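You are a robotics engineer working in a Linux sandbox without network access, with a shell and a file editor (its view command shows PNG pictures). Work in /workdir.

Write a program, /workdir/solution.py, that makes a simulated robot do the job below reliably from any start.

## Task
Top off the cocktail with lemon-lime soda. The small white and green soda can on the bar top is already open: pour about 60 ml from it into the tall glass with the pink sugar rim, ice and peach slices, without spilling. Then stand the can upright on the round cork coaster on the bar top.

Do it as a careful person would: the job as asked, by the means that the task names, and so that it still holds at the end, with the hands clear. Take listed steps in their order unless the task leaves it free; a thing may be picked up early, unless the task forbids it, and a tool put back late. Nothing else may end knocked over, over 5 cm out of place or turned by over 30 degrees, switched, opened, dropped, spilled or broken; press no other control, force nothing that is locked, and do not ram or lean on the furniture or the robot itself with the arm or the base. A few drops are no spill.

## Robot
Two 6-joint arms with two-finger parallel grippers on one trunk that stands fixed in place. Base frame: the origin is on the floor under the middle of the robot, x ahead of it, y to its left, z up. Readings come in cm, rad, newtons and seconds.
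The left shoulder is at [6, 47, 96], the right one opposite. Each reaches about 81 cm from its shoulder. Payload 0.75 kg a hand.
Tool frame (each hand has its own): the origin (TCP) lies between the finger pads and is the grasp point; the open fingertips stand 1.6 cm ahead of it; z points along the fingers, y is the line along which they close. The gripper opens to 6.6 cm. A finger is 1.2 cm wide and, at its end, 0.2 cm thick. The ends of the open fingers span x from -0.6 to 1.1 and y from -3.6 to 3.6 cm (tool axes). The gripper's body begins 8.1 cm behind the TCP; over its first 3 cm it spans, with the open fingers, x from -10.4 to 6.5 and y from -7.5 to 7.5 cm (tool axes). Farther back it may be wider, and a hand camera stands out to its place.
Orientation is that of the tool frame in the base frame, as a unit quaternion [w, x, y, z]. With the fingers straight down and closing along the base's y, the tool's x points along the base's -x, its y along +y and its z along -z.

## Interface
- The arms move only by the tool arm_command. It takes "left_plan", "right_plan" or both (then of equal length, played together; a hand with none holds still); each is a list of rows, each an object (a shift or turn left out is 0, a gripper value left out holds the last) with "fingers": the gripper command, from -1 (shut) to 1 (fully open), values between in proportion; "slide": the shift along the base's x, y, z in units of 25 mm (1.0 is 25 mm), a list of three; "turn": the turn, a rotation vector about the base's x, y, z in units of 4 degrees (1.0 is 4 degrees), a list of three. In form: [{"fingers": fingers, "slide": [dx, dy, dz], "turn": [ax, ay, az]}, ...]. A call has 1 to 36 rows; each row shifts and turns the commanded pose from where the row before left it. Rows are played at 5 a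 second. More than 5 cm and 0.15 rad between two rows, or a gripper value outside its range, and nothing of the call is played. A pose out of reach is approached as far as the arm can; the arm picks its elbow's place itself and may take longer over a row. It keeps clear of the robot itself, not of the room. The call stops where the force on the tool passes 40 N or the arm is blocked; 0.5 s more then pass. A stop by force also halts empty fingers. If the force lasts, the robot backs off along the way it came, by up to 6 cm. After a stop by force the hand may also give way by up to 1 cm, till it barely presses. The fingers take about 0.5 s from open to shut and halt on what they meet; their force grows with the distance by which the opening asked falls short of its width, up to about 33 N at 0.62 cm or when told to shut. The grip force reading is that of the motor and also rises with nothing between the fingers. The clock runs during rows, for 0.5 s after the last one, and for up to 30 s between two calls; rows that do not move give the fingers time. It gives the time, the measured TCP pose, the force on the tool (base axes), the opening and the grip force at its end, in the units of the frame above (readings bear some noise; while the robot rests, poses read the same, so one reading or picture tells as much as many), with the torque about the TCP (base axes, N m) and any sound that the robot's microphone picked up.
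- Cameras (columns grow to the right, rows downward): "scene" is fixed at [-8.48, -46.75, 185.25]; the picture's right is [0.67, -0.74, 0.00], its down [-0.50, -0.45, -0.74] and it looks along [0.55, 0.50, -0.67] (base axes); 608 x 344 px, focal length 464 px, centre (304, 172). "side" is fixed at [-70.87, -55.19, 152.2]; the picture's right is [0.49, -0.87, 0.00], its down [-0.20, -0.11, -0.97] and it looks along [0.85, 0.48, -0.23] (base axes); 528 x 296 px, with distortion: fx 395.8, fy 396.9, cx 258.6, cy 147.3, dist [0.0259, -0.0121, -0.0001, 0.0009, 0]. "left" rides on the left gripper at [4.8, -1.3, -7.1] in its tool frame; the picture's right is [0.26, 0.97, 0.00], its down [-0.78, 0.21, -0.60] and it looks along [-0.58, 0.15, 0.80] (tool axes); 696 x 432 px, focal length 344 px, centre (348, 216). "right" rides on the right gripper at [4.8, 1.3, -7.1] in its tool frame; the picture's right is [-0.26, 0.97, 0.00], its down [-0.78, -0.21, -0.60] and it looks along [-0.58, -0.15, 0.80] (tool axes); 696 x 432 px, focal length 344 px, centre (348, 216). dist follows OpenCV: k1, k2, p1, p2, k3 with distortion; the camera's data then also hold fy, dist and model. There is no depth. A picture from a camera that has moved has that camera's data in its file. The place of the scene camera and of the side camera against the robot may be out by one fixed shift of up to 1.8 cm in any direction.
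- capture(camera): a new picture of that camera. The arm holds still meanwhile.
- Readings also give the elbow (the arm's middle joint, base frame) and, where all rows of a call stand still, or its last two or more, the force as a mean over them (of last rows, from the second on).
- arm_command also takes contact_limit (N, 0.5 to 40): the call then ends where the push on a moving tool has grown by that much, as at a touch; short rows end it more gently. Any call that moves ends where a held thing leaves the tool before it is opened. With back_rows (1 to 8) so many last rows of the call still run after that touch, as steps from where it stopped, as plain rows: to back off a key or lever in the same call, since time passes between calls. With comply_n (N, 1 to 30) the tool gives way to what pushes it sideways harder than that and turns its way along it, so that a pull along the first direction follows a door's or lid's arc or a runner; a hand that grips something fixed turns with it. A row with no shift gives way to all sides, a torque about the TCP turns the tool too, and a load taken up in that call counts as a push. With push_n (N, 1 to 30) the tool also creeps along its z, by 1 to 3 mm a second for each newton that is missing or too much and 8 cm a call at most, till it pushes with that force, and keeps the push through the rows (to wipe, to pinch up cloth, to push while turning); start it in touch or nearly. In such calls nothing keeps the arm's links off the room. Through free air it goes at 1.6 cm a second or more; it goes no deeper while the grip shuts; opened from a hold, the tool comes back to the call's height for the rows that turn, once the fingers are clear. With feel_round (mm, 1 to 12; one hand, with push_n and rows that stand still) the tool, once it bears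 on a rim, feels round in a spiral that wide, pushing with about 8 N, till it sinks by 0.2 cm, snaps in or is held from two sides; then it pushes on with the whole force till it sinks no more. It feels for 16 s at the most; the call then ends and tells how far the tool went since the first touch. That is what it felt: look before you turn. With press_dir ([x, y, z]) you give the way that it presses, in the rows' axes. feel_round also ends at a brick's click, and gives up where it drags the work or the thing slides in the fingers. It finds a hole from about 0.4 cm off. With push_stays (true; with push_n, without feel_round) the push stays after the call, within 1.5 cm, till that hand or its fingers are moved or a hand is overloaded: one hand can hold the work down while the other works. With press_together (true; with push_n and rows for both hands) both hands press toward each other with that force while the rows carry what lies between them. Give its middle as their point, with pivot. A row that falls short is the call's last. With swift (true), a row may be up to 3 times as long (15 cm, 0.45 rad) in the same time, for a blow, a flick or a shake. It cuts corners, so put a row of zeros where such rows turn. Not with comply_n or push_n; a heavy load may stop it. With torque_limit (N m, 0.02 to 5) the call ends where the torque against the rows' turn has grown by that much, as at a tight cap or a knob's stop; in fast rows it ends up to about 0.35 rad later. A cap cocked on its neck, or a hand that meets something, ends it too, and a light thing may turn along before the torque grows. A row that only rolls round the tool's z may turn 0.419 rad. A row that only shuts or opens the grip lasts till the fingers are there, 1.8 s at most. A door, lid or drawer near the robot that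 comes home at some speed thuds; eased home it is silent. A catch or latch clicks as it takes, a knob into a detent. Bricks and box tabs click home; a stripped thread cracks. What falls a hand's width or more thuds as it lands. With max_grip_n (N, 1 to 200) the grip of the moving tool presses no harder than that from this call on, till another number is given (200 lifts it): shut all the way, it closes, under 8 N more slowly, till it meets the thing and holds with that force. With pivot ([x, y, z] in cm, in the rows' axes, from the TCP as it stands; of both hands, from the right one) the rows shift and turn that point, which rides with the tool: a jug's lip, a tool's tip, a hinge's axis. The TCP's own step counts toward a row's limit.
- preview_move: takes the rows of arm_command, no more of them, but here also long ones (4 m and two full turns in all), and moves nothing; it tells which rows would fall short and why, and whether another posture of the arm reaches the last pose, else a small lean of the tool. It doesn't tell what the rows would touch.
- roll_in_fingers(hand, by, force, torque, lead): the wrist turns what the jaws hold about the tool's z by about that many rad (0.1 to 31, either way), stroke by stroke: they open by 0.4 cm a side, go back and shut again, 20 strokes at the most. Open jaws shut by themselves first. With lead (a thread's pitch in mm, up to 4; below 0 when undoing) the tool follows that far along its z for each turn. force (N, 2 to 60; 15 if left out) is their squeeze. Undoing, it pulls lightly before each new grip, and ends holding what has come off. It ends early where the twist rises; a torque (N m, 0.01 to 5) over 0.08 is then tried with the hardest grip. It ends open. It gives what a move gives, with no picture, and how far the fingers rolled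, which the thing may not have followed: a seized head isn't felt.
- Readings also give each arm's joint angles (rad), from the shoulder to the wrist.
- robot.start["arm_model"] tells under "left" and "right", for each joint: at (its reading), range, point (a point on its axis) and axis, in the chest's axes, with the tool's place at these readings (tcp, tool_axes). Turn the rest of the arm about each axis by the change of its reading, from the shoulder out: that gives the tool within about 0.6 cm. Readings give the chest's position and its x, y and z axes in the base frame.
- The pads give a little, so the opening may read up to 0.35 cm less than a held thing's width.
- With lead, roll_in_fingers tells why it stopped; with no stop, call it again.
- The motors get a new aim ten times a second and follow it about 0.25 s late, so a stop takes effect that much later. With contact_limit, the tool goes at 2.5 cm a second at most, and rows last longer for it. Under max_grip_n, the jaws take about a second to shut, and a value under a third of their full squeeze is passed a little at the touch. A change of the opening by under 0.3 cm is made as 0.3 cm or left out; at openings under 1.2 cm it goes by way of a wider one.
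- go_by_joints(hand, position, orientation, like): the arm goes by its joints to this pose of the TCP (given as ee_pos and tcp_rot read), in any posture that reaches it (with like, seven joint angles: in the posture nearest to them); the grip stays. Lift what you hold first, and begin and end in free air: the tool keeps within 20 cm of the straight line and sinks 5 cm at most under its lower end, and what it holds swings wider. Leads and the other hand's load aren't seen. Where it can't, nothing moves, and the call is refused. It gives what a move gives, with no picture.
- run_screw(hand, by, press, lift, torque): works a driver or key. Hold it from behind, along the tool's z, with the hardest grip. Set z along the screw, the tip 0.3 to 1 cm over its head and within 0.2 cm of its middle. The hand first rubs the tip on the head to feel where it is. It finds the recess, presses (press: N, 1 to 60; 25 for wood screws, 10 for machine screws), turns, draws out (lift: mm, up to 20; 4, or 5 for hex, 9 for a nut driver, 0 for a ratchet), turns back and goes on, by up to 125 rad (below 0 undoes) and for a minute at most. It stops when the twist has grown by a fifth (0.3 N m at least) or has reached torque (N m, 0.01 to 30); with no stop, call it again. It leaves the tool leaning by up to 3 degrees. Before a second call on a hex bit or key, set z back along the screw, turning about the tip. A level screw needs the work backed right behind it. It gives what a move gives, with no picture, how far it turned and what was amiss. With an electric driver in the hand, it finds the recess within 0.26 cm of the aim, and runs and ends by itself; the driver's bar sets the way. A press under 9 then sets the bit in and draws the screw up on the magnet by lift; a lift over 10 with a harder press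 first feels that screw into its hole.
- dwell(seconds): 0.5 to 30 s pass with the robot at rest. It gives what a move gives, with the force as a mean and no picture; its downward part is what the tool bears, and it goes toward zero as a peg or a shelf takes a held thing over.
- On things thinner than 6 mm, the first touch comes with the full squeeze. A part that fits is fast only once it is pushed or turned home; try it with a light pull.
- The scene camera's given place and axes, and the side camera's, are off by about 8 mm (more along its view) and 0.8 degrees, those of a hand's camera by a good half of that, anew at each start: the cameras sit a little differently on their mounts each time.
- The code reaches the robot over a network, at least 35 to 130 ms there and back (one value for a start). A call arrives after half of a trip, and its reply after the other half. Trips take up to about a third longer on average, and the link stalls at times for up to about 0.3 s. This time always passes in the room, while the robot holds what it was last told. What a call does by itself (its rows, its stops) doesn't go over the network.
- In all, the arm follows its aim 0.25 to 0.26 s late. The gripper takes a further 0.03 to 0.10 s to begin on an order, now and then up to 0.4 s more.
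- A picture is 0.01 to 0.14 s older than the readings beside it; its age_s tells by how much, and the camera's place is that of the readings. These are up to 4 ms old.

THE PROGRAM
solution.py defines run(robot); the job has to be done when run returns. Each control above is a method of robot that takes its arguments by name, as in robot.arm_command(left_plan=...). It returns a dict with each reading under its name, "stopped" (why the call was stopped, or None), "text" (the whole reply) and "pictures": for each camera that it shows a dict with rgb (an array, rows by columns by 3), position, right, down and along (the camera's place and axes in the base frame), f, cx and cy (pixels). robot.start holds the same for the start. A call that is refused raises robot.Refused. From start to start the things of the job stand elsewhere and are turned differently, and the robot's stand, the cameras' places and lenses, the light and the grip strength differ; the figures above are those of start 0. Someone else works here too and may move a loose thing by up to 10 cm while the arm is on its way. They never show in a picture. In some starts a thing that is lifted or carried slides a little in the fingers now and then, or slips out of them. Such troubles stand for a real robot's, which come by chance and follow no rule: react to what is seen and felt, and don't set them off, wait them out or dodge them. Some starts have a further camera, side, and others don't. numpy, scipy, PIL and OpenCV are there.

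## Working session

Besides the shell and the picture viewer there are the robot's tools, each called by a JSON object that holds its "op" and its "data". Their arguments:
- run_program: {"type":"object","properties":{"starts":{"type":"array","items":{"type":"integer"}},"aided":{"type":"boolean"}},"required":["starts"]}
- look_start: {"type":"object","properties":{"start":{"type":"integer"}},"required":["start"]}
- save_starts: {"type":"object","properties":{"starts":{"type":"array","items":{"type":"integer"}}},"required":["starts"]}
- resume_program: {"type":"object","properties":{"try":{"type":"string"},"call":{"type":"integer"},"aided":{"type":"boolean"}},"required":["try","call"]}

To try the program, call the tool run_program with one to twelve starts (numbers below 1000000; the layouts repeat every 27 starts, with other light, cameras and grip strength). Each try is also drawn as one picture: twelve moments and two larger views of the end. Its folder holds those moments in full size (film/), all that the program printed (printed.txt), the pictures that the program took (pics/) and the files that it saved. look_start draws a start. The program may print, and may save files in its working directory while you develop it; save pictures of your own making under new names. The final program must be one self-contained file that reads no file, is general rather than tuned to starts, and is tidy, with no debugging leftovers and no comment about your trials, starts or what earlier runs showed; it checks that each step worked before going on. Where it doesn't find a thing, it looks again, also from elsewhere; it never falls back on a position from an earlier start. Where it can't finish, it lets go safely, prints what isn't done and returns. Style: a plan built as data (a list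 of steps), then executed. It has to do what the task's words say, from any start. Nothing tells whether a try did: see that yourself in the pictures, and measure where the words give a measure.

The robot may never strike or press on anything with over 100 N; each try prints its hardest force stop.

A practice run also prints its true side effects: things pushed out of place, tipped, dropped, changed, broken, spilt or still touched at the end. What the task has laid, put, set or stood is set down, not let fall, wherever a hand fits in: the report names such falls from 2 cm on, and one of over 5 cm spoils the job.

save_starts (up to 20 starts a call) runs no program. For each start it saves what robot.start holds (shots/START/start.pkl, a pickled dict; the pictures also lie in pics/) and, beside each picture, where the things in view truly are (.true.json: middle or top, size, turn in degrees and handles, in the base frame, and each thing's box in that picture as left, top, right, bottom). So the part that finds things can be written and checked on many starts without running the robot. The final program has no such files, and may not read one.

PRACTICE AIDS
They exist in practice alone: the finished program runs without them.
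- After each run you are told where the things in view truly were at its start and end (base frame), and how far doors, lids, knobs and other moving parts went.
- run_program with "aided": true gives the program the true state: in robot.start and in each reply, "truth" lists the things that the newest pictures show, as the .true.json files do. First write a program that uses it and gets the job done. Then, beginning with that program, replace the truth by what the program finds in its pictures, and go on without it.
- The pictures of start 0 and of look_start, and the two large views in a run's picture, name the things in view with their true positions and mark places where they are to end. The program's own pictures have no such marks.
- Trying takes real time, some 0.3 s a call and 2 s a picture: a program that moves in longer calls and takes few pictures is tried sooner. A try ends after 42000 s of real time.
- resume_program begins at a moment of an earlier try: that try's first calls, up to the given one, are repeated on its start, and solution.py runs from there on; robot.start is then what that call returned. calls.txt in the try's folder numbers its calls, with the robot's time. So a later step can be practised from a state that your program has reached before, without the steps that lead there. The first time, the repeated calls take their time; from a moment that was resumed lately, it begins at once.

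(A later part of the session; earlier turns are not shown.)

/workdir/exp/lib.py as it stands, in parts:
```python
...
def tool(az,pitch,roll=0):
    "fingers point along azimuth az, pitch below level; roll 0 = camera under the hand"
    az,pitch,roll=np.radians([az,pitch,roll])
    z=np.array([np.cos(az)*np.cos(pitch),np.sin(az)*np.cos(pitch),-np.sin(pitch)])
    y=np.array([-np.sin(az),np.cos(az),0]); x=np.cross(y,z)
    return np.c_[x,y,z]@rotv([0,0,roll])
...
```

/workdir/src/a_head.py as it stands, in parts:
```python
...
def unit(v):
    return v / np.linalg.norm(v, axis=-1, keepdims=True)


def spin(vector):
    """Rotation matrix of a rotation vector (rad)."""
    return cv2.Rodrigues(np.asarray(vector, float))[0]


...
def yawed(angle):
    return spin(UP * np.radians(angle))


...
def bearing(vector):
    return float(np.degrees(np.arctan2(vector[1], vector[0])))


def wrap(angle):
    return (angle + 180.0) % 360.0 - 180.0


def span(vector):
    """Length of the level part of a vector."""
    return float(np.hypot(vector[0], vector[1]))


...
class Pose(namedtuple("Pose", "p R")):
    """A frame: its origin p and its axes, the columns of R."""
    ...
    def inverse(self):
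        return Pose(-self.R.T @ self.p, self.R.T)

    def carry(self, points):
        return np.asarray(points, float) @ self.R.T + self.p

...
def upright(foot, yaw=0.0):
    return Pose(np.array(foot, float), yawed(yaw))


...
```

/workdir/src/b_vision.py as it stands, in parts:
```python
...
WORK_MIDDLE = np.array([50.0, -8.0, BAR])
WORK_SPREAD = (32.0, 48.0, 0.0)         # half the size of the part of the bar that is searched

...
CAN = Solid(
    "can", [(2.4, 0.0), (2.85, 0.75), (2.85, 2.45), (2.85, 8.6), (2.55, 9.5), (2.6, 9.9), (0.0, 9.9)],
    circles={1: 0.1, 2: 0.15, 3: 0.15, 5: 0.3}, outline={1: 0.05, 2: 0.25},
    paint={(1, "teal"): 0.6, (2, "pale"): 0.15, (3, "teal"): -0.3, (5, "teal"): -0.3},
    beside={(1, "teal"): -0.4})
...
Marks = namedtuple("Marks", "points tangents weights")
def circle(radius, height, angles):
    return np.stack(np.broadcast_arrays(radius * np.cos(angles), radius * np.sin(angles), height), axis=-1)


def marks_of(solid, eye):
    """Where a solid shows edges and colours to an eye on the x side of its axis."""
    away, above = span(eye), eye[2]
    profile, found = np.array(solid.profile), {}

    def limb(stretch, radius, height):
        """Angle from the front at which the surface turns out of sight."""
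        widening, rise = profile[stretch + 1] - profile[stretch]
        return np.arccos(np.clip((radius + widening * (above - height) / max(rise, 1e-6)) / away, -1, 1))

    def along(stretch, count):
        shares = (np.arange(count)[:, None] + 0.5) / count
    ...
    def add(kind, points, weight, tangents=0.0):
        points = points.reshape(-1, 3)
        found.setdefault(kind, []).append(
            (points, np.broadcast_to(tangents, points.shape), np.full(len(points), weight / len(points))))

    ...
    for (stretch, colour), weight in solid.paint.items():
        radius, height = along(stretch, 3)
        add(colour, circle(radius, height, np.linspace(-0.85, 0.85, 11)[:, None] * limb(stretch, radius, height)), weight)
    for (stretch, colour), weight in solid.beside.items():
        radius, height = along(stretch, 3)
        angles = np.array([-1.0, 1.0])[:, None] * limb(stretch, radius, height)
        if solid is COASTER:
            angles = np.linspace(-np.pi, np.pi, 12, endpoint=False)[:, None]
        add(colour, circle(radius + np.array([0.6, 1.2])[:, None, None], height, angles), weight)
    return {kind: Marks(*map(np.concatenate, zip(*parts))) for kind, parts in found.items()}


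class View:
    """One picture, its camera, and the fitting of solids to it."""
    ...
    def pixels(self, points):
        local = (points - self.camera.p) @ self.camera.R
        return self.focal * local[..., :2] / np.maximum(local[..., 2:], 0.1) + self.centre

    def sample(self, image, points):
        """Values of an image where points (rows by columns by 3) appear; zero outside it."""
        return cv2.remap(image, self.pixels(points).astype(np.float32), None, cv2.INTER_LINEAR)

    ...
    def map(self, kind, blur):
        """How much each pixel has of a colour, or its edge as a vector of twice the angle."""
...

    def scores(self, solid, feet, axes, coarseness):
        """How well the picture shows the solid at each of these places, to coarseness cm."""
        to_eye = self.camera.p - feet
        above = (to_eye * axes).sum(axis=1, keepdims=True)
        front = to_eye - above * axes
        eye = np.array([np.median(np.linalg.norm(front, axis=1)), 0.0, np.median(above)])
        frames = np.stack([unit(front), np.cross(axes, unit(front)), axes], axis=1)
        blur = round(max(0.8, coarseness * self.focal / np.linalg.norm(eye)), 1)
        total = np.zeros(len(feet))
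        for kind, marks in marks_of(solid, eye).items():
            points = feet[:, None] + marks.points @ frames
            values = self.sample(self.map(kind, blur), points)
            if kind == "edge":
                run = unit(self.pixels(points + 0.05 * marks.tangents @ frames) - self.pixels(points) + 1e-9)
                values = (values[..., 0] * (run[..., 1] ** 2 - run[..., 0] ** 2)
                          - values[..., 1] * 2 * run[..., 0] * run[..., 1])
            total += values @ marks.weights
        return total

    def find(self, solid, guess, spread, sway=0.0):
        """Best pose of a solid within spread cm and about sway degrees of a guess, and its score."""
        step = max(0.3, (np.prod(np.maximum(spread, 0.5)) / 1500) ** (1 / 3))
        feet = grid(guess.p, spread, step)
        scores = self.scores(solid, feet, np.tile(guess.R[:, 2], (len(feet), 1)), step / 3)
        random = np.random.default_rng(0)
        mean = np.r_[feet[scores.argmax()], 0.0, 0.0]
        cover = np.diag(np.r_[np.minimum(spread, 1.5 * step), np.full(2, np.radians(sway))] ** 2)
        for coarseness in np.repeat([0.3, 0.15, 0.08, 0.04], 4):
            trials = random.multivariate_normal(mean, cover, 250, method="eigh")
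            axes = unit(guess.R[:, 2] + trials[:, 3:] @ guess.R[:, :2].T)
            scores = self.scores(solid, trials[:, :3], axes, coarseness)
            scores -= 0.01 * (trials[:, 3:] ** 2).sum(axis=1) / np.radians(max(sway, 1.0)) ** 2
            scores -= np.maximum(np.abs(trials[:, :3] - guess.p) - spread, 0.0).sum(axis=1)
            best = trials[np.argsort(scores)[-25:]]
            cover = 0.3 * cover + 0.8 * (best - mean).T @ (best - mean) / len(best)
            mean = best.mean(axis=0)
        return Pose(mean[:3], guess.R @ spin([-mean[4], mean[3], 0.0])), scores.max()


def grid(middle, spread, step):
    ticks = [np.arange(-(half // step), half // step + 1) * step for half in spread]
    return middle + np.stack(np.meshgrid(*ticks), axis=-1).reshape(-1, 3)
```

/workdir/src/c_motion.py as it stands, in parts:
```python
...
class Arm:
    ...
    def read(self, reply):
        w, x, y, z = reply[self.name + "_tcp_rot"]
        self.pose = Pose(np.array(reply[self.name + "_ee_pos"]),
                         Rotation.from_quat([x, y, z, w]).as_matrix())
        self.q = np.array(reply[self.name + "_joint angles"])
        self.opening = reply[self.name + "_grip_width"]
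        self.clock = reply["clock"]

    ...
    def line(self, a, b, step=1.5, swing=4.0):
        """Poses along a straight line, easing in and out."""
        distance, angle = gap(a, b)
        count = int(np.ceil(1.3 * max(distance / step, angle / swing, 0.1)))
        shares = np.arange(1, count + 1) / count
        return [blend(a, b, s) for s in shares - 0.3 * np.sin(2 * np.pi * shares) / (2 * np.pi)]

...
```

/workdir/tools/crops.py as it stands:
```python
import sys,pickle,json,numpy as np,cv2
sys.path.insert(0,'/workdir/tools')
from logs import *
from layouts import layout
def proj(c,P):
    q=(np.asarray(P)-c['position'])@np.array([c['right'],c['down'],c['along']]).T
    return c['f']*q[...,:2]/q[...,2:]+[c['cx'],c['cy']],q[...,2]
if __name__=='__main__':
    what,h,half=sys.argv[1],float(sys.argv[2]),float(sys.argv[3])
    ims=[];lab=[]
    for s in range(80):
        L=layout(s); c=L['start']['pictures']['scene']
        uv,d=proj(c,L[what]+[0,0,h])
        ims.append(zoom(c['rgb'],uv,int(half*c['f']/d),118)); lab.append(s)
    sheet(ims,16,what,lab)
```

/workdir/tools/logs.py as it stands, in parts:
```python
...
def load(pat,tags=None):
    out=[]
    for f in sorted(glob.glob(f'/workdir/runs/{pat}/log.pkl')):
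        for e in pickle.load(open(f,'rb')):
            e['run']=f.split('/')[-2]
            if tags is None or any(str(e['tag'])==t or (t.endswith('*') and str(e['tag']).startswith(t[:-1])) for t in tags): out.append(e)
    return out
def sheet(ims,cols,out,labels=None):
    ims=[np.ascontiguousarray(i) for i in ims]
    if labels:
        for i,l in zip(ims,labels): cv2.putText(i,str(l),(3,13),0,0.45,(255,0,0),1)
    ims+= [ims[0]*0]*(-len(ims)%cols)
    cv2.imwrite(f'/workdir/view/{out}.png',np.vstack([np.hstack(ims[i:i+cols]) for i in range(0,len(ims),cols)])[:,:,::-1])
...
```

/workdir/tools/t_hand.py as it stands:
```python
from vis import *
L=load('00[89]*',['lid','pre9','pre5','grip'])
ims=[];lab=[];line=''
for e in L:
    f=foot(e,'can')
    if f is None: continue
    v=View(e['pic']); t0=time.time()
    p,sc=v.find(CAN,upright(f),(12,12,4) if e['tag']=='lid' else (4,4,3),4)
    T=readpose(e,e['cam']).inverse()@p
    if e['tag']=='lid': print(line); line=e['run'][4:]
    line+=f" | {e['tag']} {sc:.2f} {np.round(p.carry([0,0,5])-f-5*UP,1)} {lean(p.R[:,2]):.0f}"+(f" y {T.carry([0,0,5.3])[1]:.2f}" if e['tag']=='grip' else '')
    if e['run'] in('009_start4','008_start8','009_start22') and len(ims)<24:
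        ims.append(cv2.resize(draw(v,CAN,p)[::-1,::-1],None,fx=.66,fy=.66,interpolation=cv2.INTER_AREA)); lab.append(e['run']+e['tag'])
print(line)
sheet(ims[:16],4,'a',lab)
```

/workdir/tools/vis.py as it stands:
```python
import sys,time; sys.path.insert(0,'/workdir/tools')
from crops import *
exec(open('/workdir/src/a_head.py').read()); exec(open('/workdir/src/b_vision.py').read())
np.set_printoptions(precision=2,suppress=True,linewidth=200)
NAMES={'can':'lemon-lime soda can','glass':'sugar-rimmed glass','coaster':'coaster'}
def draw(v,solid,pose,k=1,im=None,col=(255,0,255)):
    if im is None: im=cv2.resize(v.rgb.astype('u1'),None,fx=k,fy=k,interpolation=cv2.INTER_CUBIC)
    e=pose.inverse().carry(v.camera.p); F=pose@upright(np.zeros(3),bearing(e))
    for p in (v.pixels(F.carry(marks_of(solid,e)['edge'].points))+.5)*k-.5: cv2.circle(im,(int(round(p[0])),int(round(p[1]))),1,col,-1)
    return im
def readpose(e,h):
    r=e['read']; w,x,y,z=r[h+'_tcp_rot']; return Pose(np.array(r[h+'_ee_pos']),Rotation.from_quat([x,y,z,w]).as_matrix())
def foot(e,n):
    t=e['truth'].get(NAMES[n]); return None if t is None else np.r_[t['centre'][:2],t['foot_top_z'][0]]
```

View /workdir/view/a.png

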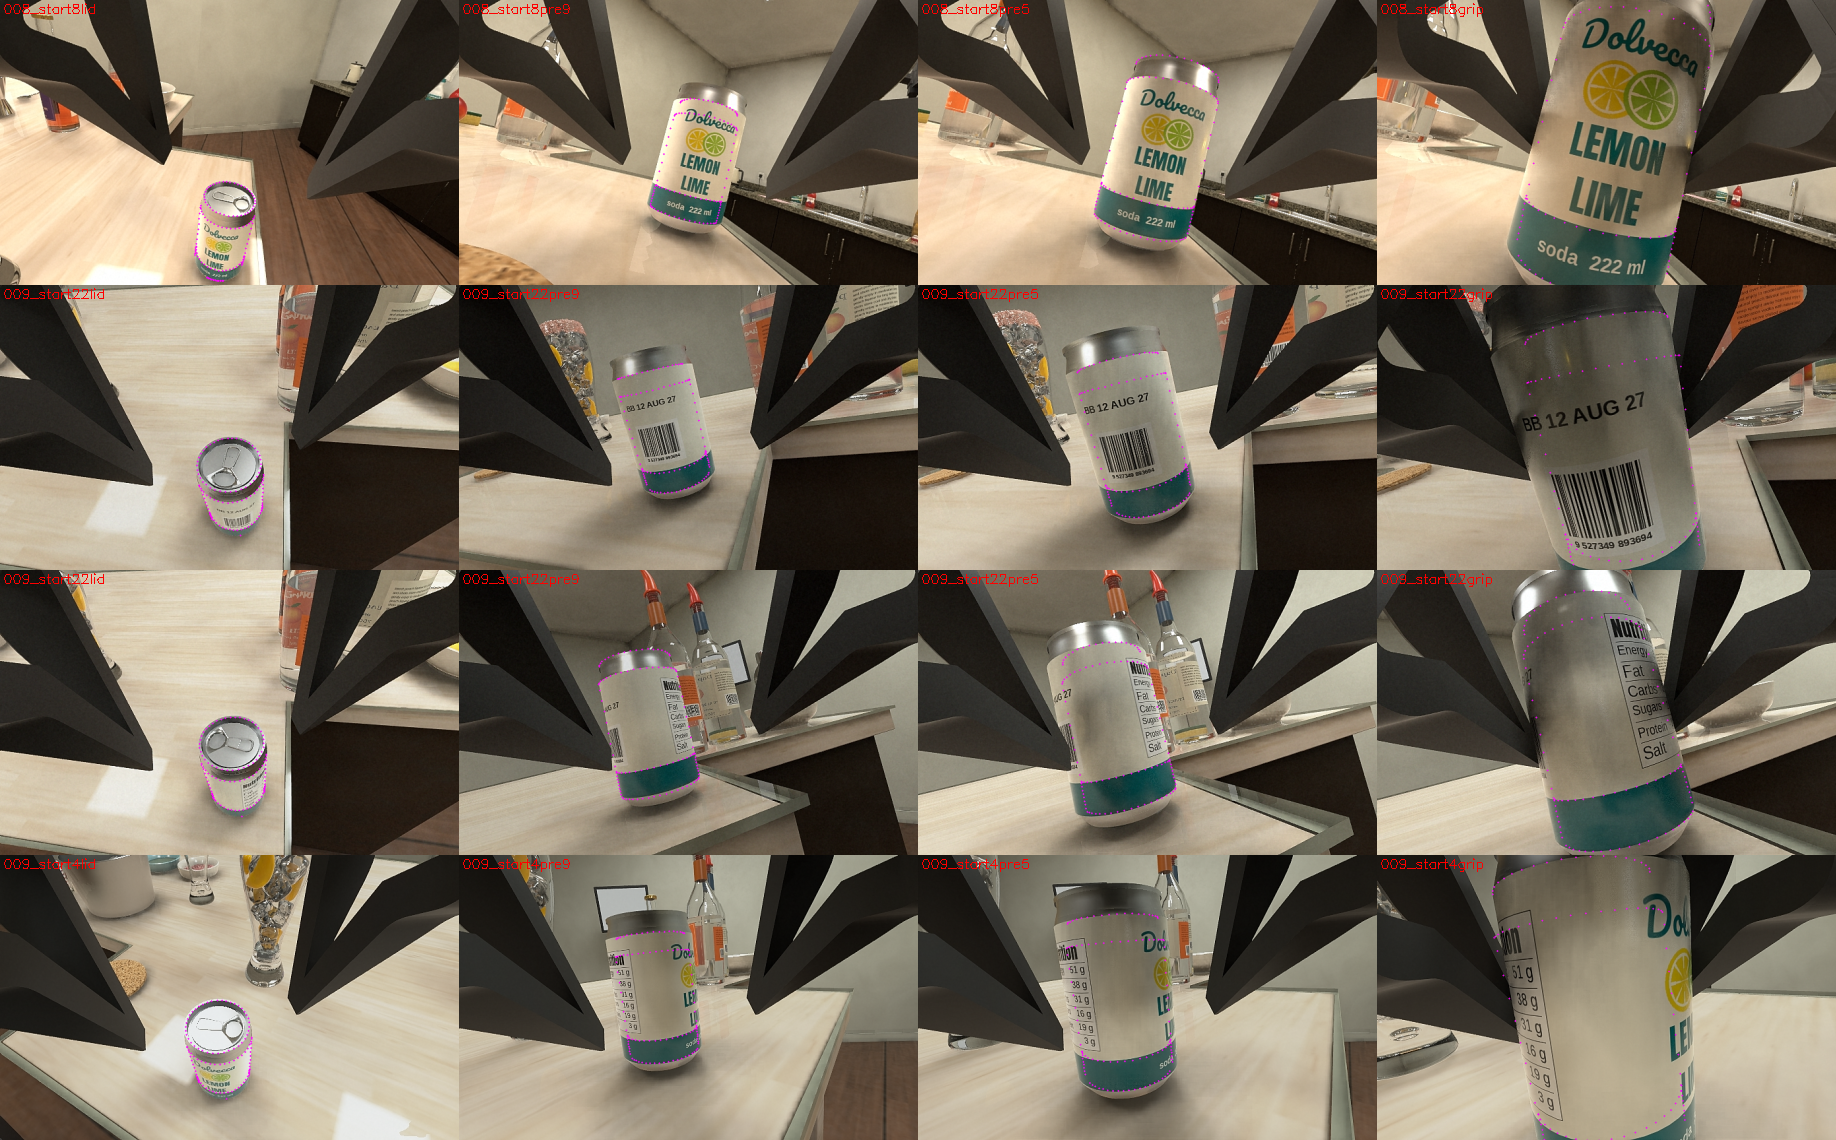

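```bash
cd /workdir && cat > /tmp/p.py <<'E'
import sys; sys.path.insert(0,'/workdir/tools')
from vis import *
L=load('00[89]*',['pre9','pre5'])
pick=[e for e in L if (e['run'],e['tag']) in(('008_start8','pre5'),('009_start6','pre5'),('009_start1','pre9'))]
pick=[pick[0],pick[1],pick[-1]]
ims=[]
for e in pick:
    v=View(e['pic']); p,sc=v.find(CAN,upright(foot(e,'can')),(1.2,1.2,1.),4); print(sc)
    d=unit((v.camera.p-p.p)-((v.camera.p-p.p)@p.R[:,2])*p.R[:,2]); s=np.cross(p.R[:,2],d)
    D=np.linalg.norm((v.camera.p-p.p)-((v.camera.p-p.p)@p.R[:,2])*p.R[:,2]); H=(v.camera.p-p.p)@p.R[:,2]; print(D,H)
    u,z=np.meshgrid(np.arange(-3.6,3.6,1/80),np.arange(11,-1,-1/80))
    depth=np.sqrt(np.maximum(2.85**2-u**2,(2.85**2/D)**2))
    im=v.sample(v.rgb,p.p+u[...,None]*s+z[...,None]*p.R[:,2]+depth[...,None]*d).astype('u1')
    for k in np.arange(0,10.1,.5): cv2.line(im,(270,int((11-k)*80)),(290+10*int(k%1==0),int((11-k)*80)),(255,0,0)); 
    for k in(-2.85,2.85): cv2.line(im,(int((k+3.6)*80),0),(int((k+3.6)*80),60),(255,0,0));cv2.line(im,(int((k+3.6)*80),400),(int((k+3.6)*80),460),(255,0,0))
    ims.append(im)
sheet(ims,3,'a')
E
python /tmp/p.py
```

```text
1.2577022121595658
13.975449193335624 4.7478277959781385
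1.2038332189898477
16.52106715626282 8.03278327541024
1.2898868721697765
14.593925102219389 4.817416782863915
```

View /workdir/view/a.png

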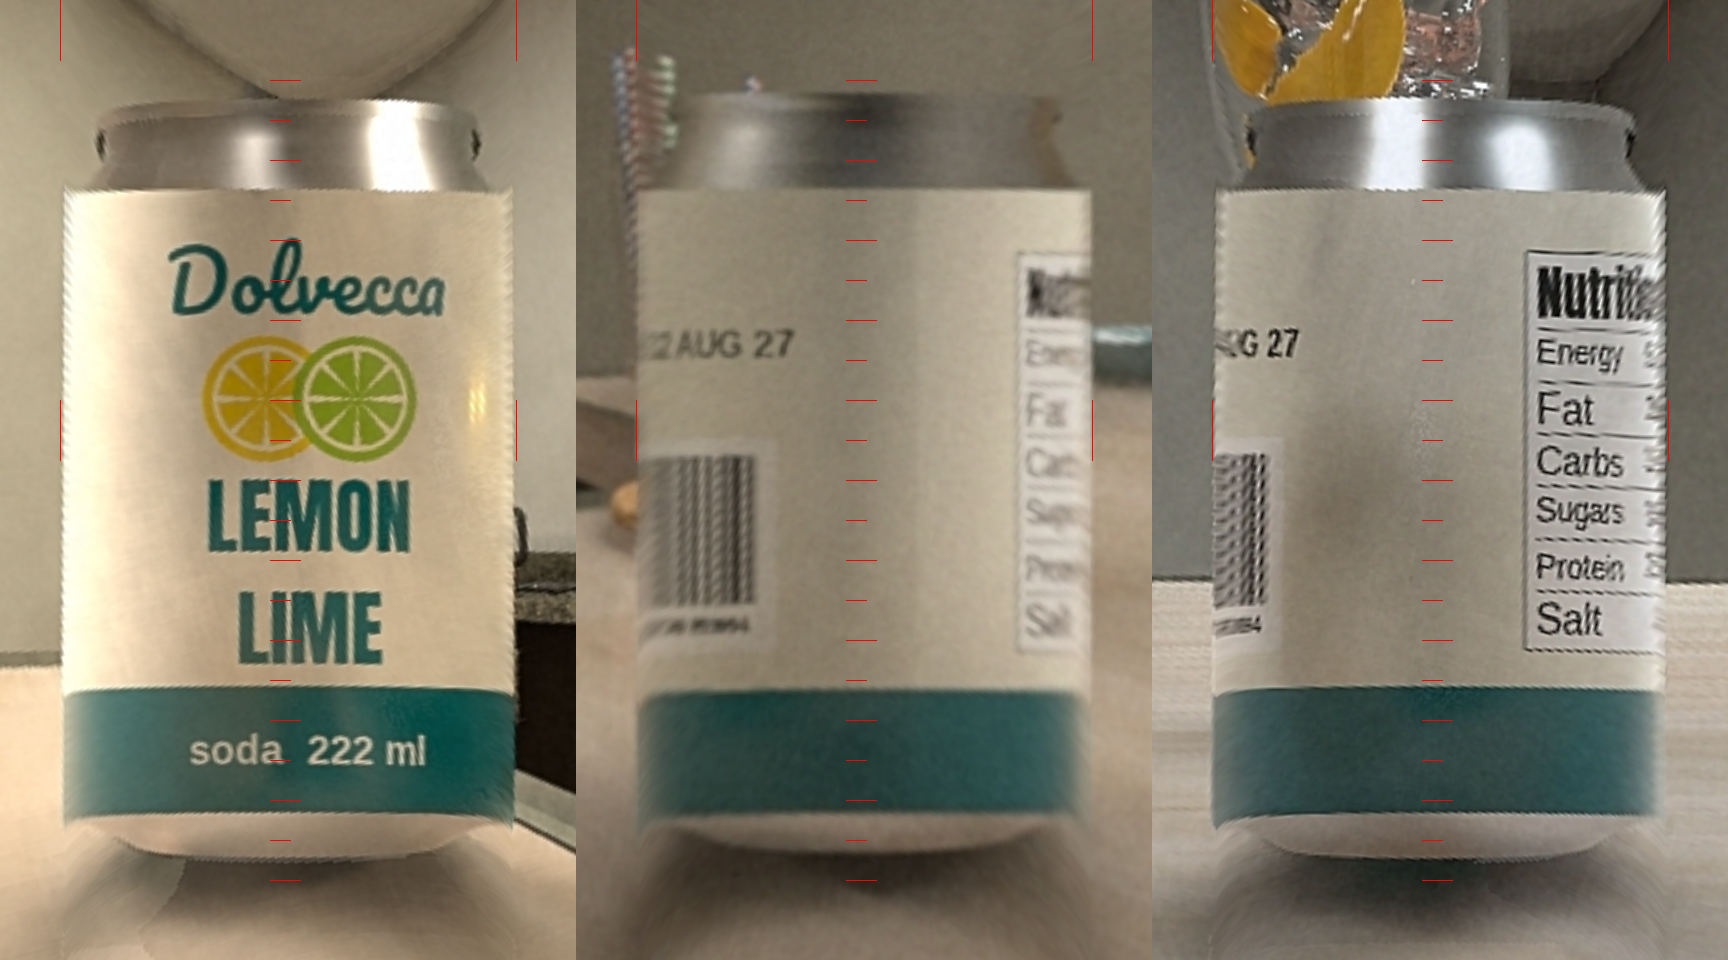

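```bash
cd /workdir && python - <<'E'
s=open('src/b_vision.py').read()
a=s.index('    def find('); b=s.index('def grid(')
s=s[:a]+'''    def find(self, solid, guess, spread, sway=0.0):
        """Best pose of a solid within spread cm and about sway degrees of a guess, and its score."""
        def rate(places, coarseness):
            axes = unit(guess.R[:, 2] + np.radians(sway) * places[:, 3:] @ guess.R[:, :2].T)
            stray = np.maximum(np.abs(places[:, :3] - guess.p) - spread, 0.0).sum(axis=1)
            return self.scores(solid, places[:, :3], axes, coarseness) - stray - 0.01 * (places[:, 3:] ** 2).sum(axis=1)

        random = np.random.default_rng(0)
        step = max(0.3, (np.prod(np.maximum(spread, 0.5)) / 1200) ** (1 / 3))
        places = np.pad(grid(guess.p, spread, step), ((0, 0), (0, 2)))
        swarm = np.resize(places[np.argsort(-rate(places, step / 3))[:SWARM]], (SWARM, 5))
        swarm += random.normal(size=swarm.shape) * np.r_[np.minimum(spread, step / 4), 0.5, 0.5]
        for coarseness in (0.2, 0.1, 0.04):
            merit = rate(swarm, coarseness)
            for _ in range(14):
                leaders = swarm[random.choice(np.argsort(merit)[-SWARM // 6:], SWARM)]
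                stride = random.uniform(0.2, 0.8, (SWARM, 1))
                trials = swarm + stride * (leaders - swarm + random.permutation(swarm) - random.permutation(swarm))
                rating = rate(trials, coarseness)
                better = rating > merit
                swarm[better], merit[better] = trials[better], rating[better]
        best = swarm[merit.argmax()]
        return Pose(best[:3], guess.R @ spin(np.radians(sway) * np.array([-best[4], best[3], 0.0]))), merit.max()


'''+s[b:]
s=s.replace('''        blur = round(max(0.8, coarseness * self.focal / np.linalg.norm(eye)), 1)
''','''        blur = 0.8 * 1.5 ** max(0, round(np.log(coarseness * self.focal / np.linalg.norm(eye) / 0.8) / np.log(1.5)))
''')
s=s.replace('''[(2.4, 0.0), (2.85, 0.75), (2.85, 2.45), (2.85, 8.6), (2.55, 9.5), (2.6, 9.9), (0.0, 9.9)],
    circles={1: 0.1, 2: 0.15, 3: 0.15, 5: 0.3}, outline={1: 0.05, 2: 0.25},
    paint={(1, "teal"): 0.6, (2, "pale"): 0.15, (3, "teal"): -0.3, (5, "teal"): -0.3},''','''[(2.4, 0.0), (2.84, 0.83), (2.84, 2.4), (2.84, 3.2), (2.84, 8.62), (2.57, 9.9), (0.0, 9.9)],
    circles={1: 0.1, 2: 0.15, 4: 0.15, 5: 0.3}, outline={1: 0.1, 3: 0.25},
    paint={(0, "teal"): -0.15, (1, "teal"): 0.6, (2, "teal"): -0.2, (3, "pale"): 0.15, (5, "teal"): -0.4},''')
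s=s.replace("WORK_SPREAD =","SWARM = 120                             # poses that compete in a fit\nWORK_SPREAD =").replace("np.array([0.6, 1.2])","np.array([0.35, 1.0])")
open('src/b_vision.py','w').write(s)
E
cd tools && time python t_hand.py
```

```text
start0 | lid 0.80 [ 0.1 -1.2  0. ] 2 | pre9 1.24 [-0.3 -0.5  0.5] 2 | pre5 1.22 [-0.2 -0.4  0.4] 2 | grip 0.88 [ 0.4 -1.1 -0.6] 4 y -0.55
start0 | lid 0.87 [ 0.1 -1.2 -0. ] 2 | pre9 1.23 [-0.1 -0.8  0.4] 2 | pre5 1.24 [-0.1 -0.7  0.3] 2 | grip 0.86 [ 2.2 -3.9 -3. ] 1 y -2.62
start0 | lid 0.88 [ 0.1 -1.2  0. ] 2 | pre9 1.23 [-0.  -0.7  0.4] 3 | pre5 1.27 [ 0.  -0.6  0.3] 3 | grip 0.88 [ 0.7 -1.1 -0.1] 2 y -0.86
start1 | lid 0.96 [-0.5 -0.5 -0. ] 1 | pre9 1.33 [-1.   0.  -0.4] 2 | pre5 1.33 [-0.8  0.  -0.3] 2 | grip 0.50 [ 0.3  0.7 -1.1] 4 y -0.08
start1 | lid 0.98 [-0.5 -0.5 -0. ] 2 | pre9 1.33 [-0.3  0.6  0.3] 4 | pre5 1.31 [-0.2  0.5  0.2] 5 | grip 0.62 [ 3.6 -0.6 -1.4] 1 y -1.36
start3 | lid 0.68 [-0.   1.4 -0.8] 0 | pre9 1.24 [ 0.6  1.6 -0.7] 2 | pre5 1.26 [ 0.6  1.5 -0.6] 2 | grip 1.03 [ 0.6  1.3 -0.7] 2 y 0.06
start3 | lid 0.48 [ 0.1  1.  -1.5] 1 | pre9 1.28 [ 1.9  1.7 -0.4] 1 | pre5 1.13 [ 1.8  1.5 -0.4] 2 | grip 1.16 [ 1.7  1.4 -0.6] 1 y 0.10
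start8 | lid 1.09 [ 0.6 -1.8  1.5] 3 | pre9 1.34 [ 0.4 -0.2  0.5] 3 | pre5 1.33 [ 0.3 -0.3  0.6] 3 | grip 0.90 [ 0.2 -0.6  0.5] 3 y -0.17
start1 | lid 0.96 [-0.5 -0.5 -0. ] 1 | pre9 1.31 [-1.   0.  -0.4] 2 | pre5 1.33 [-0.8  0.  -0.3] 2 | grip 0.48 [ 0.9  0.9 -1.1] 2 y -0.47
start1 | lid 1.00 [-0.5 -0.5 -0.1] 2 | pre9 1.33 [-0.3  0.6  0.2] 4 | pre5 1.31 [-0.2  0.5  0.2] 4 | grip 0.66 [ 3.6 -0.6 -1.4] 2 y -1.29
start12 | lid 0.95 [-0.5  0.  -0.2] 4 | pre9 1.30 [ 1.  -0.1  0.9] 5 | pre5 1.31 [ 1.  -0.2  0.6] 4 | grip 0.97 [ 1.6  0.5 -0.5] 6 y -0.85
start12 | lid 0.94 [-0.5 -0.1 -0.2] 4 | pre9 1.31 [ 1.8 -2.8 -0.3] 1 | pre5 1.29 [ 1.8 -2.5 -0.1] 1 | grip 0.94 [ 2.9 -2.1 -0.3] 3 y 0.08
start17 | lid 0.94 [ 0.4 -1.2 -0.7] 4 | pre9 1.34 [-0.7  1.5 -1.5] 2 | pre5 1.28 [-0.5  1.5 -1.2] 3 | grip 0.89 [-0.3  1.6 -0.9] 1 y -0.07
start22 | lid 0.93 [ 0.8 -0.4  0.1] 2 | pre9 1.25 [-0.3 -0.  -0.6] 3 | pre5 1.26 [-0.2  0.1 -0.3] 3 | grip 0.63 [0.  0.3 0. ] 3 y 0.15
start22 | lid 0.92 [ 0.9 -0.4 -0.2] 2 | pre9 1.31 [0.  1.6 1. ] 3 | pre5 1.34 [0.  1.4 0.8] 3 | grip 1.08 [0.9 1.1 0.1] 5 y -0.03
start4 | lid 0.92 [0.8 1.  0.5] 3 | pre9 1.30 [-0.2  1.1  0.2] 4 | pre5 1.18 [-0.1  1.1  0.3] 4 | grip 0.57 [0.1 1.  0.5] 4 y 0.21
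start4 | lid 0.95 [0.8 0.9 0.5] 2 | pre9 1.26 [-0.3  1.3  0.4] 4 | pre5 1.28 [-0.3  1.3  0.5] 5 | grip 1.01 [ 0.7  0.6 -0.4] 7 y -0.12
start4 | lid 0.98 [0.8 0.9 0.5] 3 | pre9 1.27 [-0.6  1.6  0.1] 3 | pre5 1.28 [-0.6  1.5  0.3] 4 | grip 0.75 [ 0.2  0.8 -0.1] 7 y -0.13
start6 | lid 0.98 [ 0.4  0.5 -0.4] 1 | pre9 1.38 [ 0.7  0.4 -0.1] 1 | pre5 1.36 [ 0.6  0.4 -0.1] 1 | grip 0.95 [ 0.8  0.4 -0.1] 1 y 0.17
start6 | lid 1.02 [ 0.4  0.5 -0.6] 1 | pre9 1.32 [ 1.  -0.   0.4] 2 | pre5 1.38 [ 1.  -0.   0.3] 2 | grip 0.96 [1.2 0.  0.2] 2 y 0.11
real	0m45.878s
user	0m57.304s
sys	0m3.162s
```

```bash
cd /workdir && cat > /tmp/p.py <<'E'
import sys; sys.path.insert(0,'/workdir/tools')
from vis import *
L=load('00[89]*',['pre9'])
ims=[];lab=[];seen=set()
for e in L:
    if e['run'][4:] in seen: continue
    seen.add(e['run'][4:]); v=View(e['pic']); T=readpose(e,e['cam'])
    im=(255*(v.rgb/255)**0.55).astype('u1'); im=cv2.resize(im,None,fx=1.2,fy=1.2)
    for sy in(-1,1):
        for x in(-.6,.6,1.1):
            p=v.pixels(T.carry([x,3.3*sy,1.6]))*1.2; cv2.circle(im,(int(p[0]),int(p[1])),2,(255,0,0) if x<1 else (0,0,255),-1)
    ims.append(im[::-1,::-1][100:420,110:730]); lab.append(e['run']+e['cam'])
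    c=T.inverse()@v.camera
    print(e['cam'],c.p,c.R.T.ravel(),e['read'][e['cam']+'_grip_width'])
sheet(ims,3,'a',lab)
E
python /tmp/p.py
```

```text
right [ 4.79  1.26 -7.1 ] [-0.26  0.97 -0.   -0.78 -0.21 -0.6  -0.58 -0.15  0.8 ] 6.59
right [ 4.81  1.28 -7.1 ] [-0.26  0.97  0.   -0.78 -0.2  -0.6  -0.58 -0.15  0.8 ] 6.59
left [ 4.82 -1.25 -7.02] [ 0.26  0.97  0.   -0.78  0.21 -0.6  -0.58  0.15  0.8 ] 6.6
left [ 4.89 -1.27 -7.06] [ 0.26  0.97 -0.   -0.78  0.2  -0.6  -0.58  0.15  0.8 ] 6.6
right [ 4.83  1.3  -7.12] [-0.26  0.97  0.   -0.78 -0.21 -0.6  -0.58 -0.16  0.8 ] 6.59
right [ 4.88  1.3  -7.04] [-0.26  0.97  0.   -0.78 -0.21 -0.6  -0.58 -0.15  0.8 ] 6.6
right [ 4.78  1.26 -7.12] [-0.26  0.97  0.   -0.78 -0.21 -0.6  -0.58 -0.15  0.8 ] 6.6
right [ 4.81  1.27 -7.11] [-0.26  0.97 -0.   -0.78 -0.21 -0.6  -0.58 -0.15  0.8 ] 6.61
right [ 4.83  1.27 -7.06] [-0.25  0.97 -0.   -0.78 -0.2  -0.6  -0.58 -0.15  0.8 ] 6.6
```

View /workdir/view/a.png

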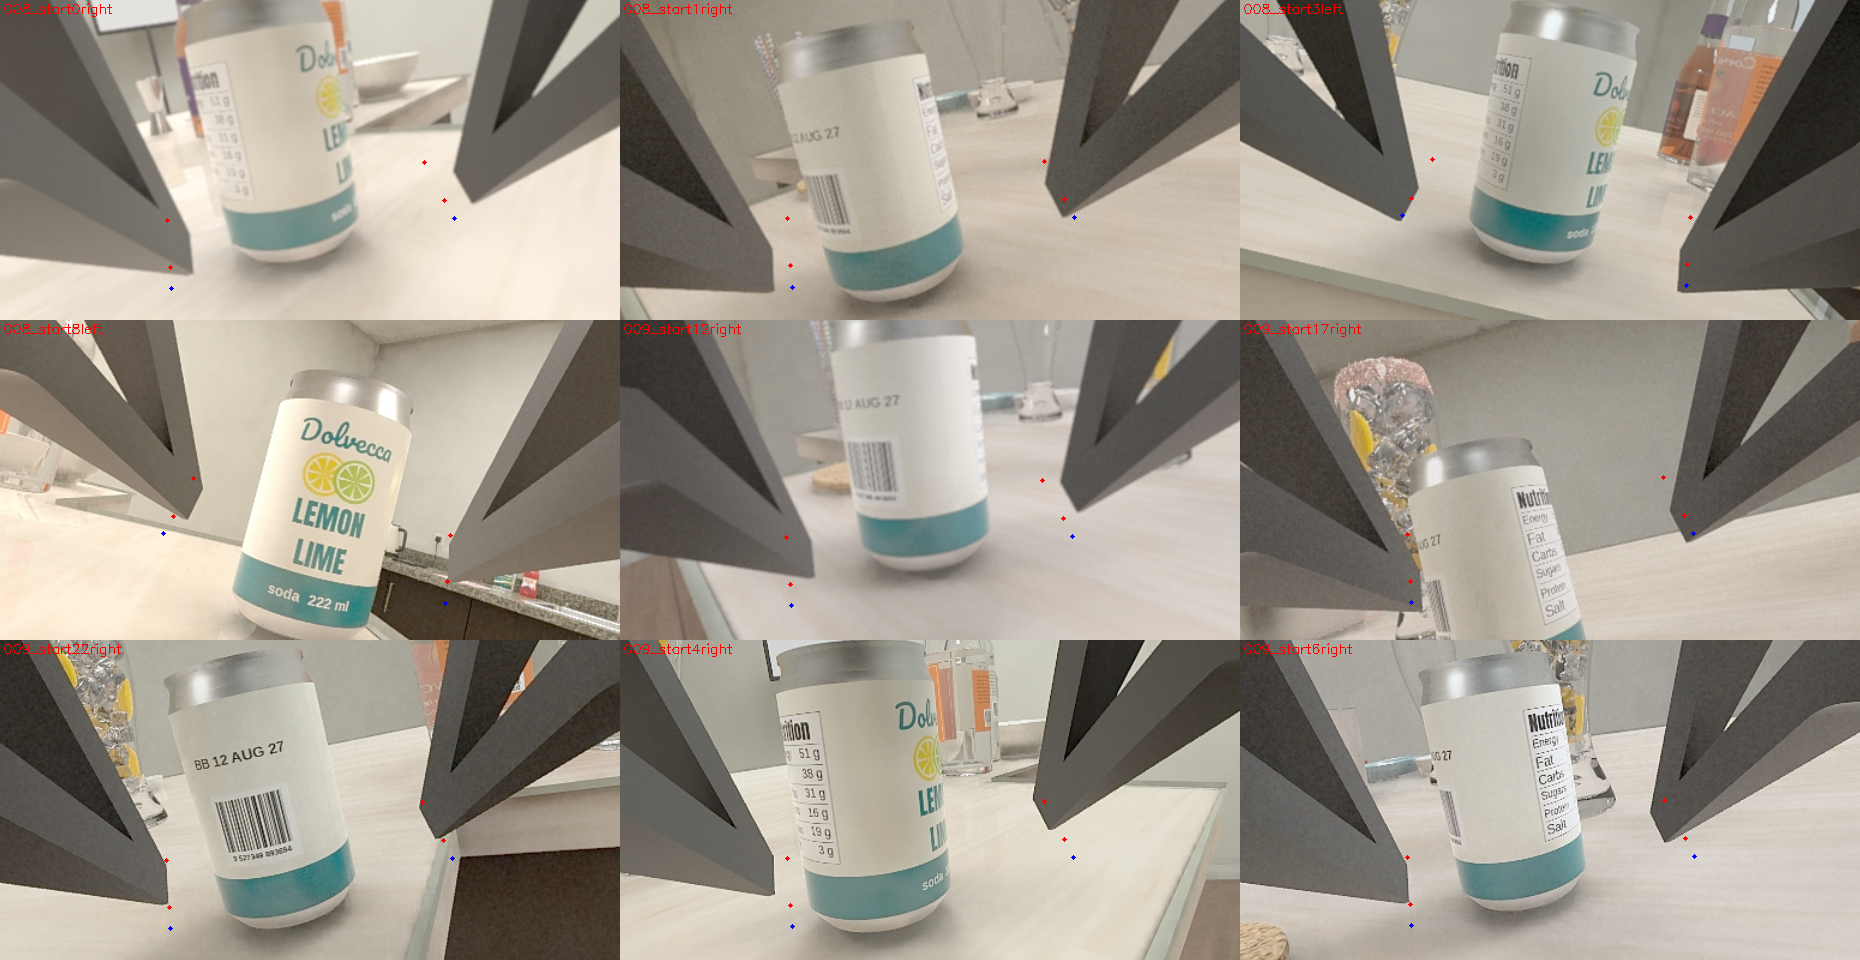

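```bash
cd /workdir && cat > /tmp/p.py <<'E'
import sys; sys.path.insert(0,'/workdir/tools')
from vis import *
L=load('00[89]*',['lid'])
acc=[]
fits=[]
for e in L:
    f=foot(e,'can')
    if f is None: continue
    v=View(e['pic']); p,sc=v.find(CAN,upright(f),(4,4,3),4)
    if sc<.75: continue
    fits.append((v,p@upright(np.zeros(3),e['truth'][NAMES['can']]['yaw'])))
u,w=np.meshgrid(np.arange(-3,3,1/100),np.arange(3,-3,-1/100))
ims=[]
for z in(9.4,9.55,9.7):
    acc=[v.sample(np.ascontiguousarray(v.log[...,1]),p.carry(np.stack([u,w,0*u+z],-1))) for v,p in fits]
    a=np.mean([x-cv2.GaussianBlur(x,(0,0),25) for x in acc],0); im=cv2.cvtColor(np.clip(150+500*a,0,255).astype('u1'),cv2.COLOR_GRAY2RGB)
    for k in range(0,600,50):
        for j in range(0,600,50): cv2.circle(im,(k,j),2 if k%100==0 and j%100==0 else 1,(255,0,0),-1)
    ims.append(im)
sheet(ims,3,'a')
E
python /tmp/p.py
```

```text
(no output)
```

View /workdir/view/a.png

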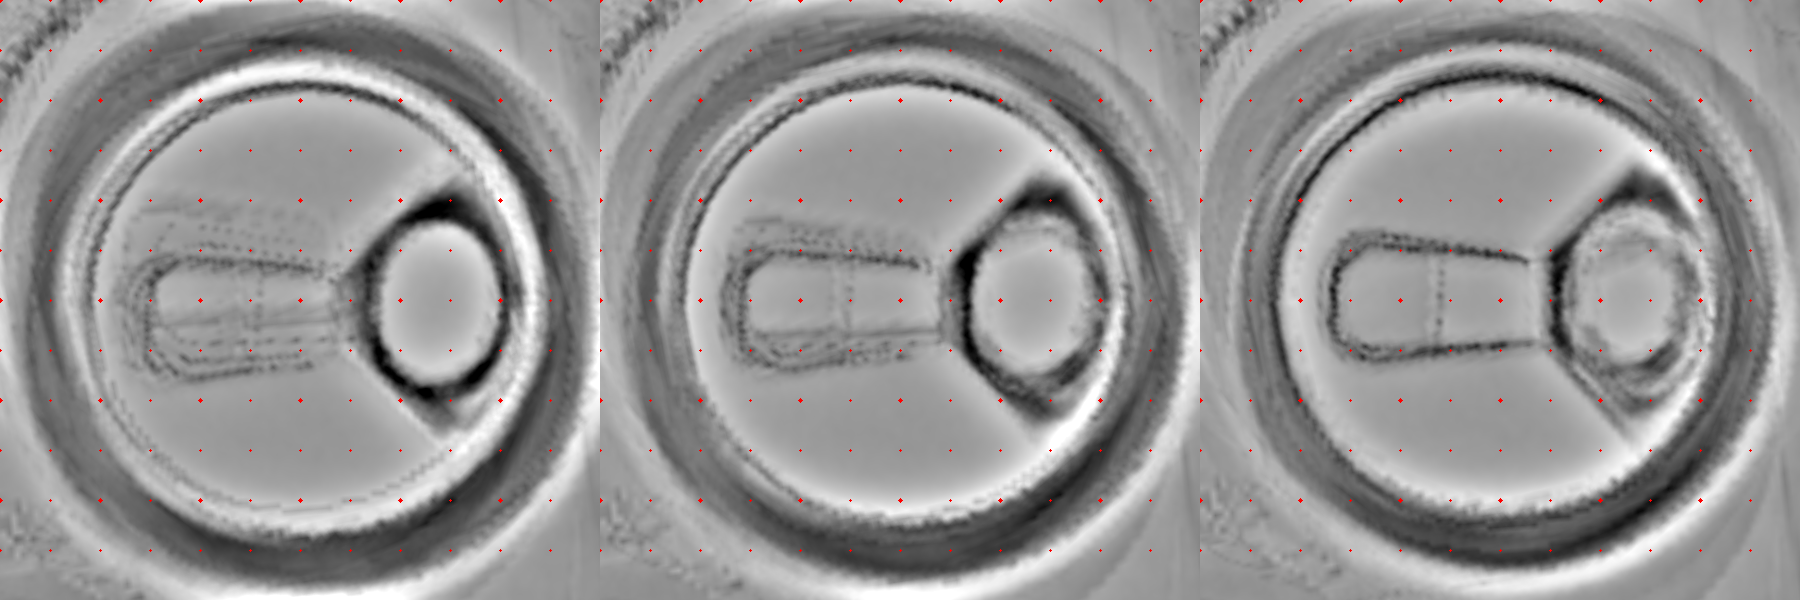

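```bash
cd /workdir && python - <<'E'
s=open('src/b_vision.py').read()
a=s.index('    def scores('); b=s.index('def grid(')
s=s[:a]+'''    def match(self, marks, origins, frames, coarseness):
        """How well the picture shows marks at each origin, with the rows of its frame as axes."""
        pixels = coarseness * self.focal / np.median(np.linalg.norm(origins - self.camera.p, axis=1))
        blur = 0.8 * 1.5 ** max(0, round(np.log(pixels / 0.8) / np.log(1.5)))
        total = np.zeros(len(origins))
        for kind, (points, tangents, weights) in marks.items():
            points = origins[:, None] + points @ frames
            values = self.sample(self.map(kind, blur), points)
            if kind == "edge":
                run = unit(self.pixels(points + 0.05 * tangents @ frames) - self.pixels(points) + 1e-9)
                values = (values[..., 0] * (run[..., 1] ** 2 - run[..., 0] ** 2)
                          - values[..., 1] * 2 * run[..., 0] * run[..., 1])
            total += values @ weights
        return total

    def find(self, solid, guess, spread, sway=0.0):
        """Best pose of a solid within spread cm and about sway degrees of a guess, and its score."""
        def rate(places, coarseness):
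            feet, tips = places[:, :3], places[:, 3:]
            axes = unit(guess.R[:, 2] + np.radians(sway) * tips @ guess.R[:, :2].T)
            above = ((self.camera.p - feet) * axes).sum(axis=1, keepdims=True)
            front = self.camera.p - feet - above * axes
            marks = marks_of(solid, np.median(np.linalg.norm(front, axis=1)), np.median(above))
            frames = np.stack([unit(front), np.cross(axes, unit(front)), axes], axis=1)
            stray = np.maximum(np.abs(feet - guess.p) - spread, 0.0).sum(axis=1)
            return self.match(marks, feet, frames, coarseness) - stray - 0.01 * (tips ** 2).sum(axis=1)

        step = max(0.3, (np.prod(np.maximum(spread, 0.5)) / 1200) ** (1 / 3))
        places = np.pad(grid(guess.p, spread, step), ((0, 0), (0, 2)))
        best, score = evolve(rate, places[np.argsort(-rate(places, step / 3))],
                             np.r_[np.minimum(spread, step / 4), 0.5, 0.5])
        return Pose(best[:3], guess.R @ spin(np.radians(sway) * np.array([-best[4], best[3], 0.0]))), score

    def mouth(self, can):
        """The can's pose turned so that x points to its mouth, and the lead over other turns."""
        yaws = np.arange(0.0, 360.0, 3.0)
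        frames = np.array([(can.R @ yawed(yaw)).T for yaw in yaws])
        scores = np.max([self.match(LID, np.tile(origin, (len(yaws), 1)), frames, 0.03)
                         for origin in grid(can.p, (0.21, 0.21, 0.0), 0.07)], axis=0)
        best = yaws[scores.argmax()]
        return can @ upright(np.zeros(3), best), scores.max() - scores[np.abs(wrap(yaws - best)) > 25].max()

    def mount_error(self, tool):
        """How far the open fingers appear from their place in the tool frame, and the score."""
        def rate(shifts, coarseness):
            return (self.match(FINGERS, tool.carry(shifts), tool.R.T, coarseness / 3)
                    - 0.02 * (shifts ** 2).sum(axis=1))

        shifts = grid(np.zeros(3), (1.3, 1.3, 1.3), 0.2)
        return evolve(rate, shifts[np.argsort(-rate(shifts, 0.2))], np.full(3, 0.05))


def evolve(rate, ranked, jitter):
    """Best place and its merit, by differential evolution on ever finer pictures."""
    random = np.random.default_rng(0)
    swarm = np.resize(ranked[:SWARM], (SWARM, len(jitter))) + random.normal(size=(SWARM, len(jitter))) * jitter
    for coarseness in (0.2, 0.1, 0.04):
        merit = rate(swarm, coarseness)
        for _ in range(14):
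            leaders = swarm[random.choice(np.argsort(merit)[-SWARM // 6:], SWARM)]
            stride = random.uniform(0.2, 0.8, (SWARM, 1))
            trials = swarm + stride * (leaders - swarm + random.permutation(swarm) - random.permutation(swarm))
            rating = rate(trials, coarseness)
            better = rating > merit
            swarm[better], merit[better] = trials[better], rating[better]
    return swarm[merit.argmax()], merit.max()


'''+s[b:]
s=s.replace('''def marks_of(solid, eye):
    """Where a solid shows edges and colours to an eye on the x side of its axis."""
    away, above = span(eye), eye[2]
''','''def mirrored_lines(*lines):
    """Edge marks along polygonal lines and along their mirror images in y."""
    points, tangents = [], []
    for line in [np.multiply(line, (1, side, 1)) for line in lines for side in (-1, 1)]:
        for a, b in zip(line, line[1:]):
            count = int(np.linalg.norm(b - a) / 0.12) + 1
            points += list(a + np.outer((np.arange(count) + 0.5) / count, b - a))
            tangents += [unit(b - a)] * count
    return {"edge": Marks(np.array(points), np.array(tangents), np.full(len(points), 1 / len(points)))}


LID = mirrored_lines(
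    [(0.35, 0.4, 9.7), (-1.25, 0.6, 9.7), (-1.62, 0.35, 9.7), (-1.65, 0.0, 9.7)],
    [(0.55, 0.0, 9.65), (0.55, 0.45, 9.65), (1.45, 1.3, 9.65)],
    [(0.72, 0.0, 9.4), (0.9, 0.6, 9.4), (1.4, 0.88, 9.4), (1.9, 0.6, 9.4), (2.08, 0.0, 9.4)])
FINGERS = mirrored_lines([(-1.2, 3.3, 0.0), (-0.55, 3.3, 1.6), (0.55, 3.3, 1.6), (1.1, 3.9, 0.0)])


def marks_of(solid, away, above):
    """Where a solid shows edges and colours to an eye at (away, 0, above) in its frame."""
''')
open('src/b_vision.py','w').write(s)
s=open('tools/vis.py').read().replace("marks_of(solid,e)","marks_of(solid,span(e),e[2])"); open('tools/vis.py','w').write(s)
E
cat > /tmp/p.py <<'E'
import sys; sys.path.insert(0,'/workdir/tools')
from vis import *
import vis
L=load('00[89]*',['lid'])
for e in L:
    f=foot(e,'can')
    if f is None: continue
    v=View(e['pic']); p,sc=v.find(CAN,upright(f),(4,4,3),4); q,lead=v.mouth(p)
    print(e['run'][4:],'%.2f %.0f %.2f'%(sc,wrap(bearing(q.R[:,0])-e['truth'][NAMES['can']]['yaw']),lead),end=' | ')
print()
L=load('00[89]*',['pre9']); vs=[];seen=set()
for e in L:
    if e['run'][4:] in seen: continue
    seen.add(e['run'][4:]); vs.append((View(e['pic']),readpose(e,e['cam'])))
from scipy.optimize import minimize
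x=np.array([1.2,.55,1.1,3.9,3.3])
def model(x): return mirrored_lines([(-x[0],3.3,0),(-x[1],3.3,1.6),(x[1],3.3,1.6)],[(x[1],x[4],1.6),(x[2],x[3],0)])
for it in range(4):
    vis.FINGERS=model(x); sh=[v.mount_error(T) for v,T in vs]
    co=[.06,.04,.02,.02][it]
    r=minimize(lambda x:-sum(v.match(model(x),T.carry(s[0][None]),T.R.T,co)[0] for (v,T),s in zip(vs,sh)),x,method='Nelder-Mead',options=dict(maxfev=250)); x=r.x
    print(x,r.fun/len(vs))
for s in sh: print(*s)
E
python /tmp/p.py
```

```text
start0 0.80 0 0.18 | start0 0.87 4 0.18 | start0 0.88 0 0.26 | start1 0.96 3 0.35 | start1 0.98 3 0.39 | start3 0.68 0 0.32 | start3 0.50 -6 0.25 | start8 1.09 -6 0.28 | start1 0.96 3 0.35 | start1 1.00 6 0.38 | start12 0.95 1 0.37 | start12 0.94 2 0.34 | start17 0.95 0 0.38 | start22 0.93 -1 0.24 | start22 0.92 -1 0.27 | start4 0.92 -5 0.34 | start4 0.95 -1 0.37 | start4 0.98 -4 0.41 | start6 0.99 -2 0.39 | start6 1.02 -1 0.45 | 
[0.77 0.46 1.05 3.81 3.77] -0.8080216919095341
[0.7  0.45 0.93 4.1  3.82] -0.8705886804676077
[0.7  0.45 0.92 4.1  3.82] -0.8527659768481465
[0.7  0.45 0.92 4.1  3.82] -0.8530167381457032
[ 0.39 -0.49 -0.18] 0.8484444534144249
[ 0.57  0.36 -0.15] 0.8594451017827296
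[0.58 0.08 0.3 ] 0.896744866025903
[-0.23 -0.15  0.49] 0.7355022972257435
[-0.08 -0.5   0.13] 0.8506479979279152
[ 0.48 -0.05  0.7 ] 0.7778601294604586
[-0.15  0.06  0.21] 0.8948634655788886
[-0.26  0.3  -0.1 ] 0.8925370819674526
[-0.33  0.17  0.71] 0.8507791311075277
```

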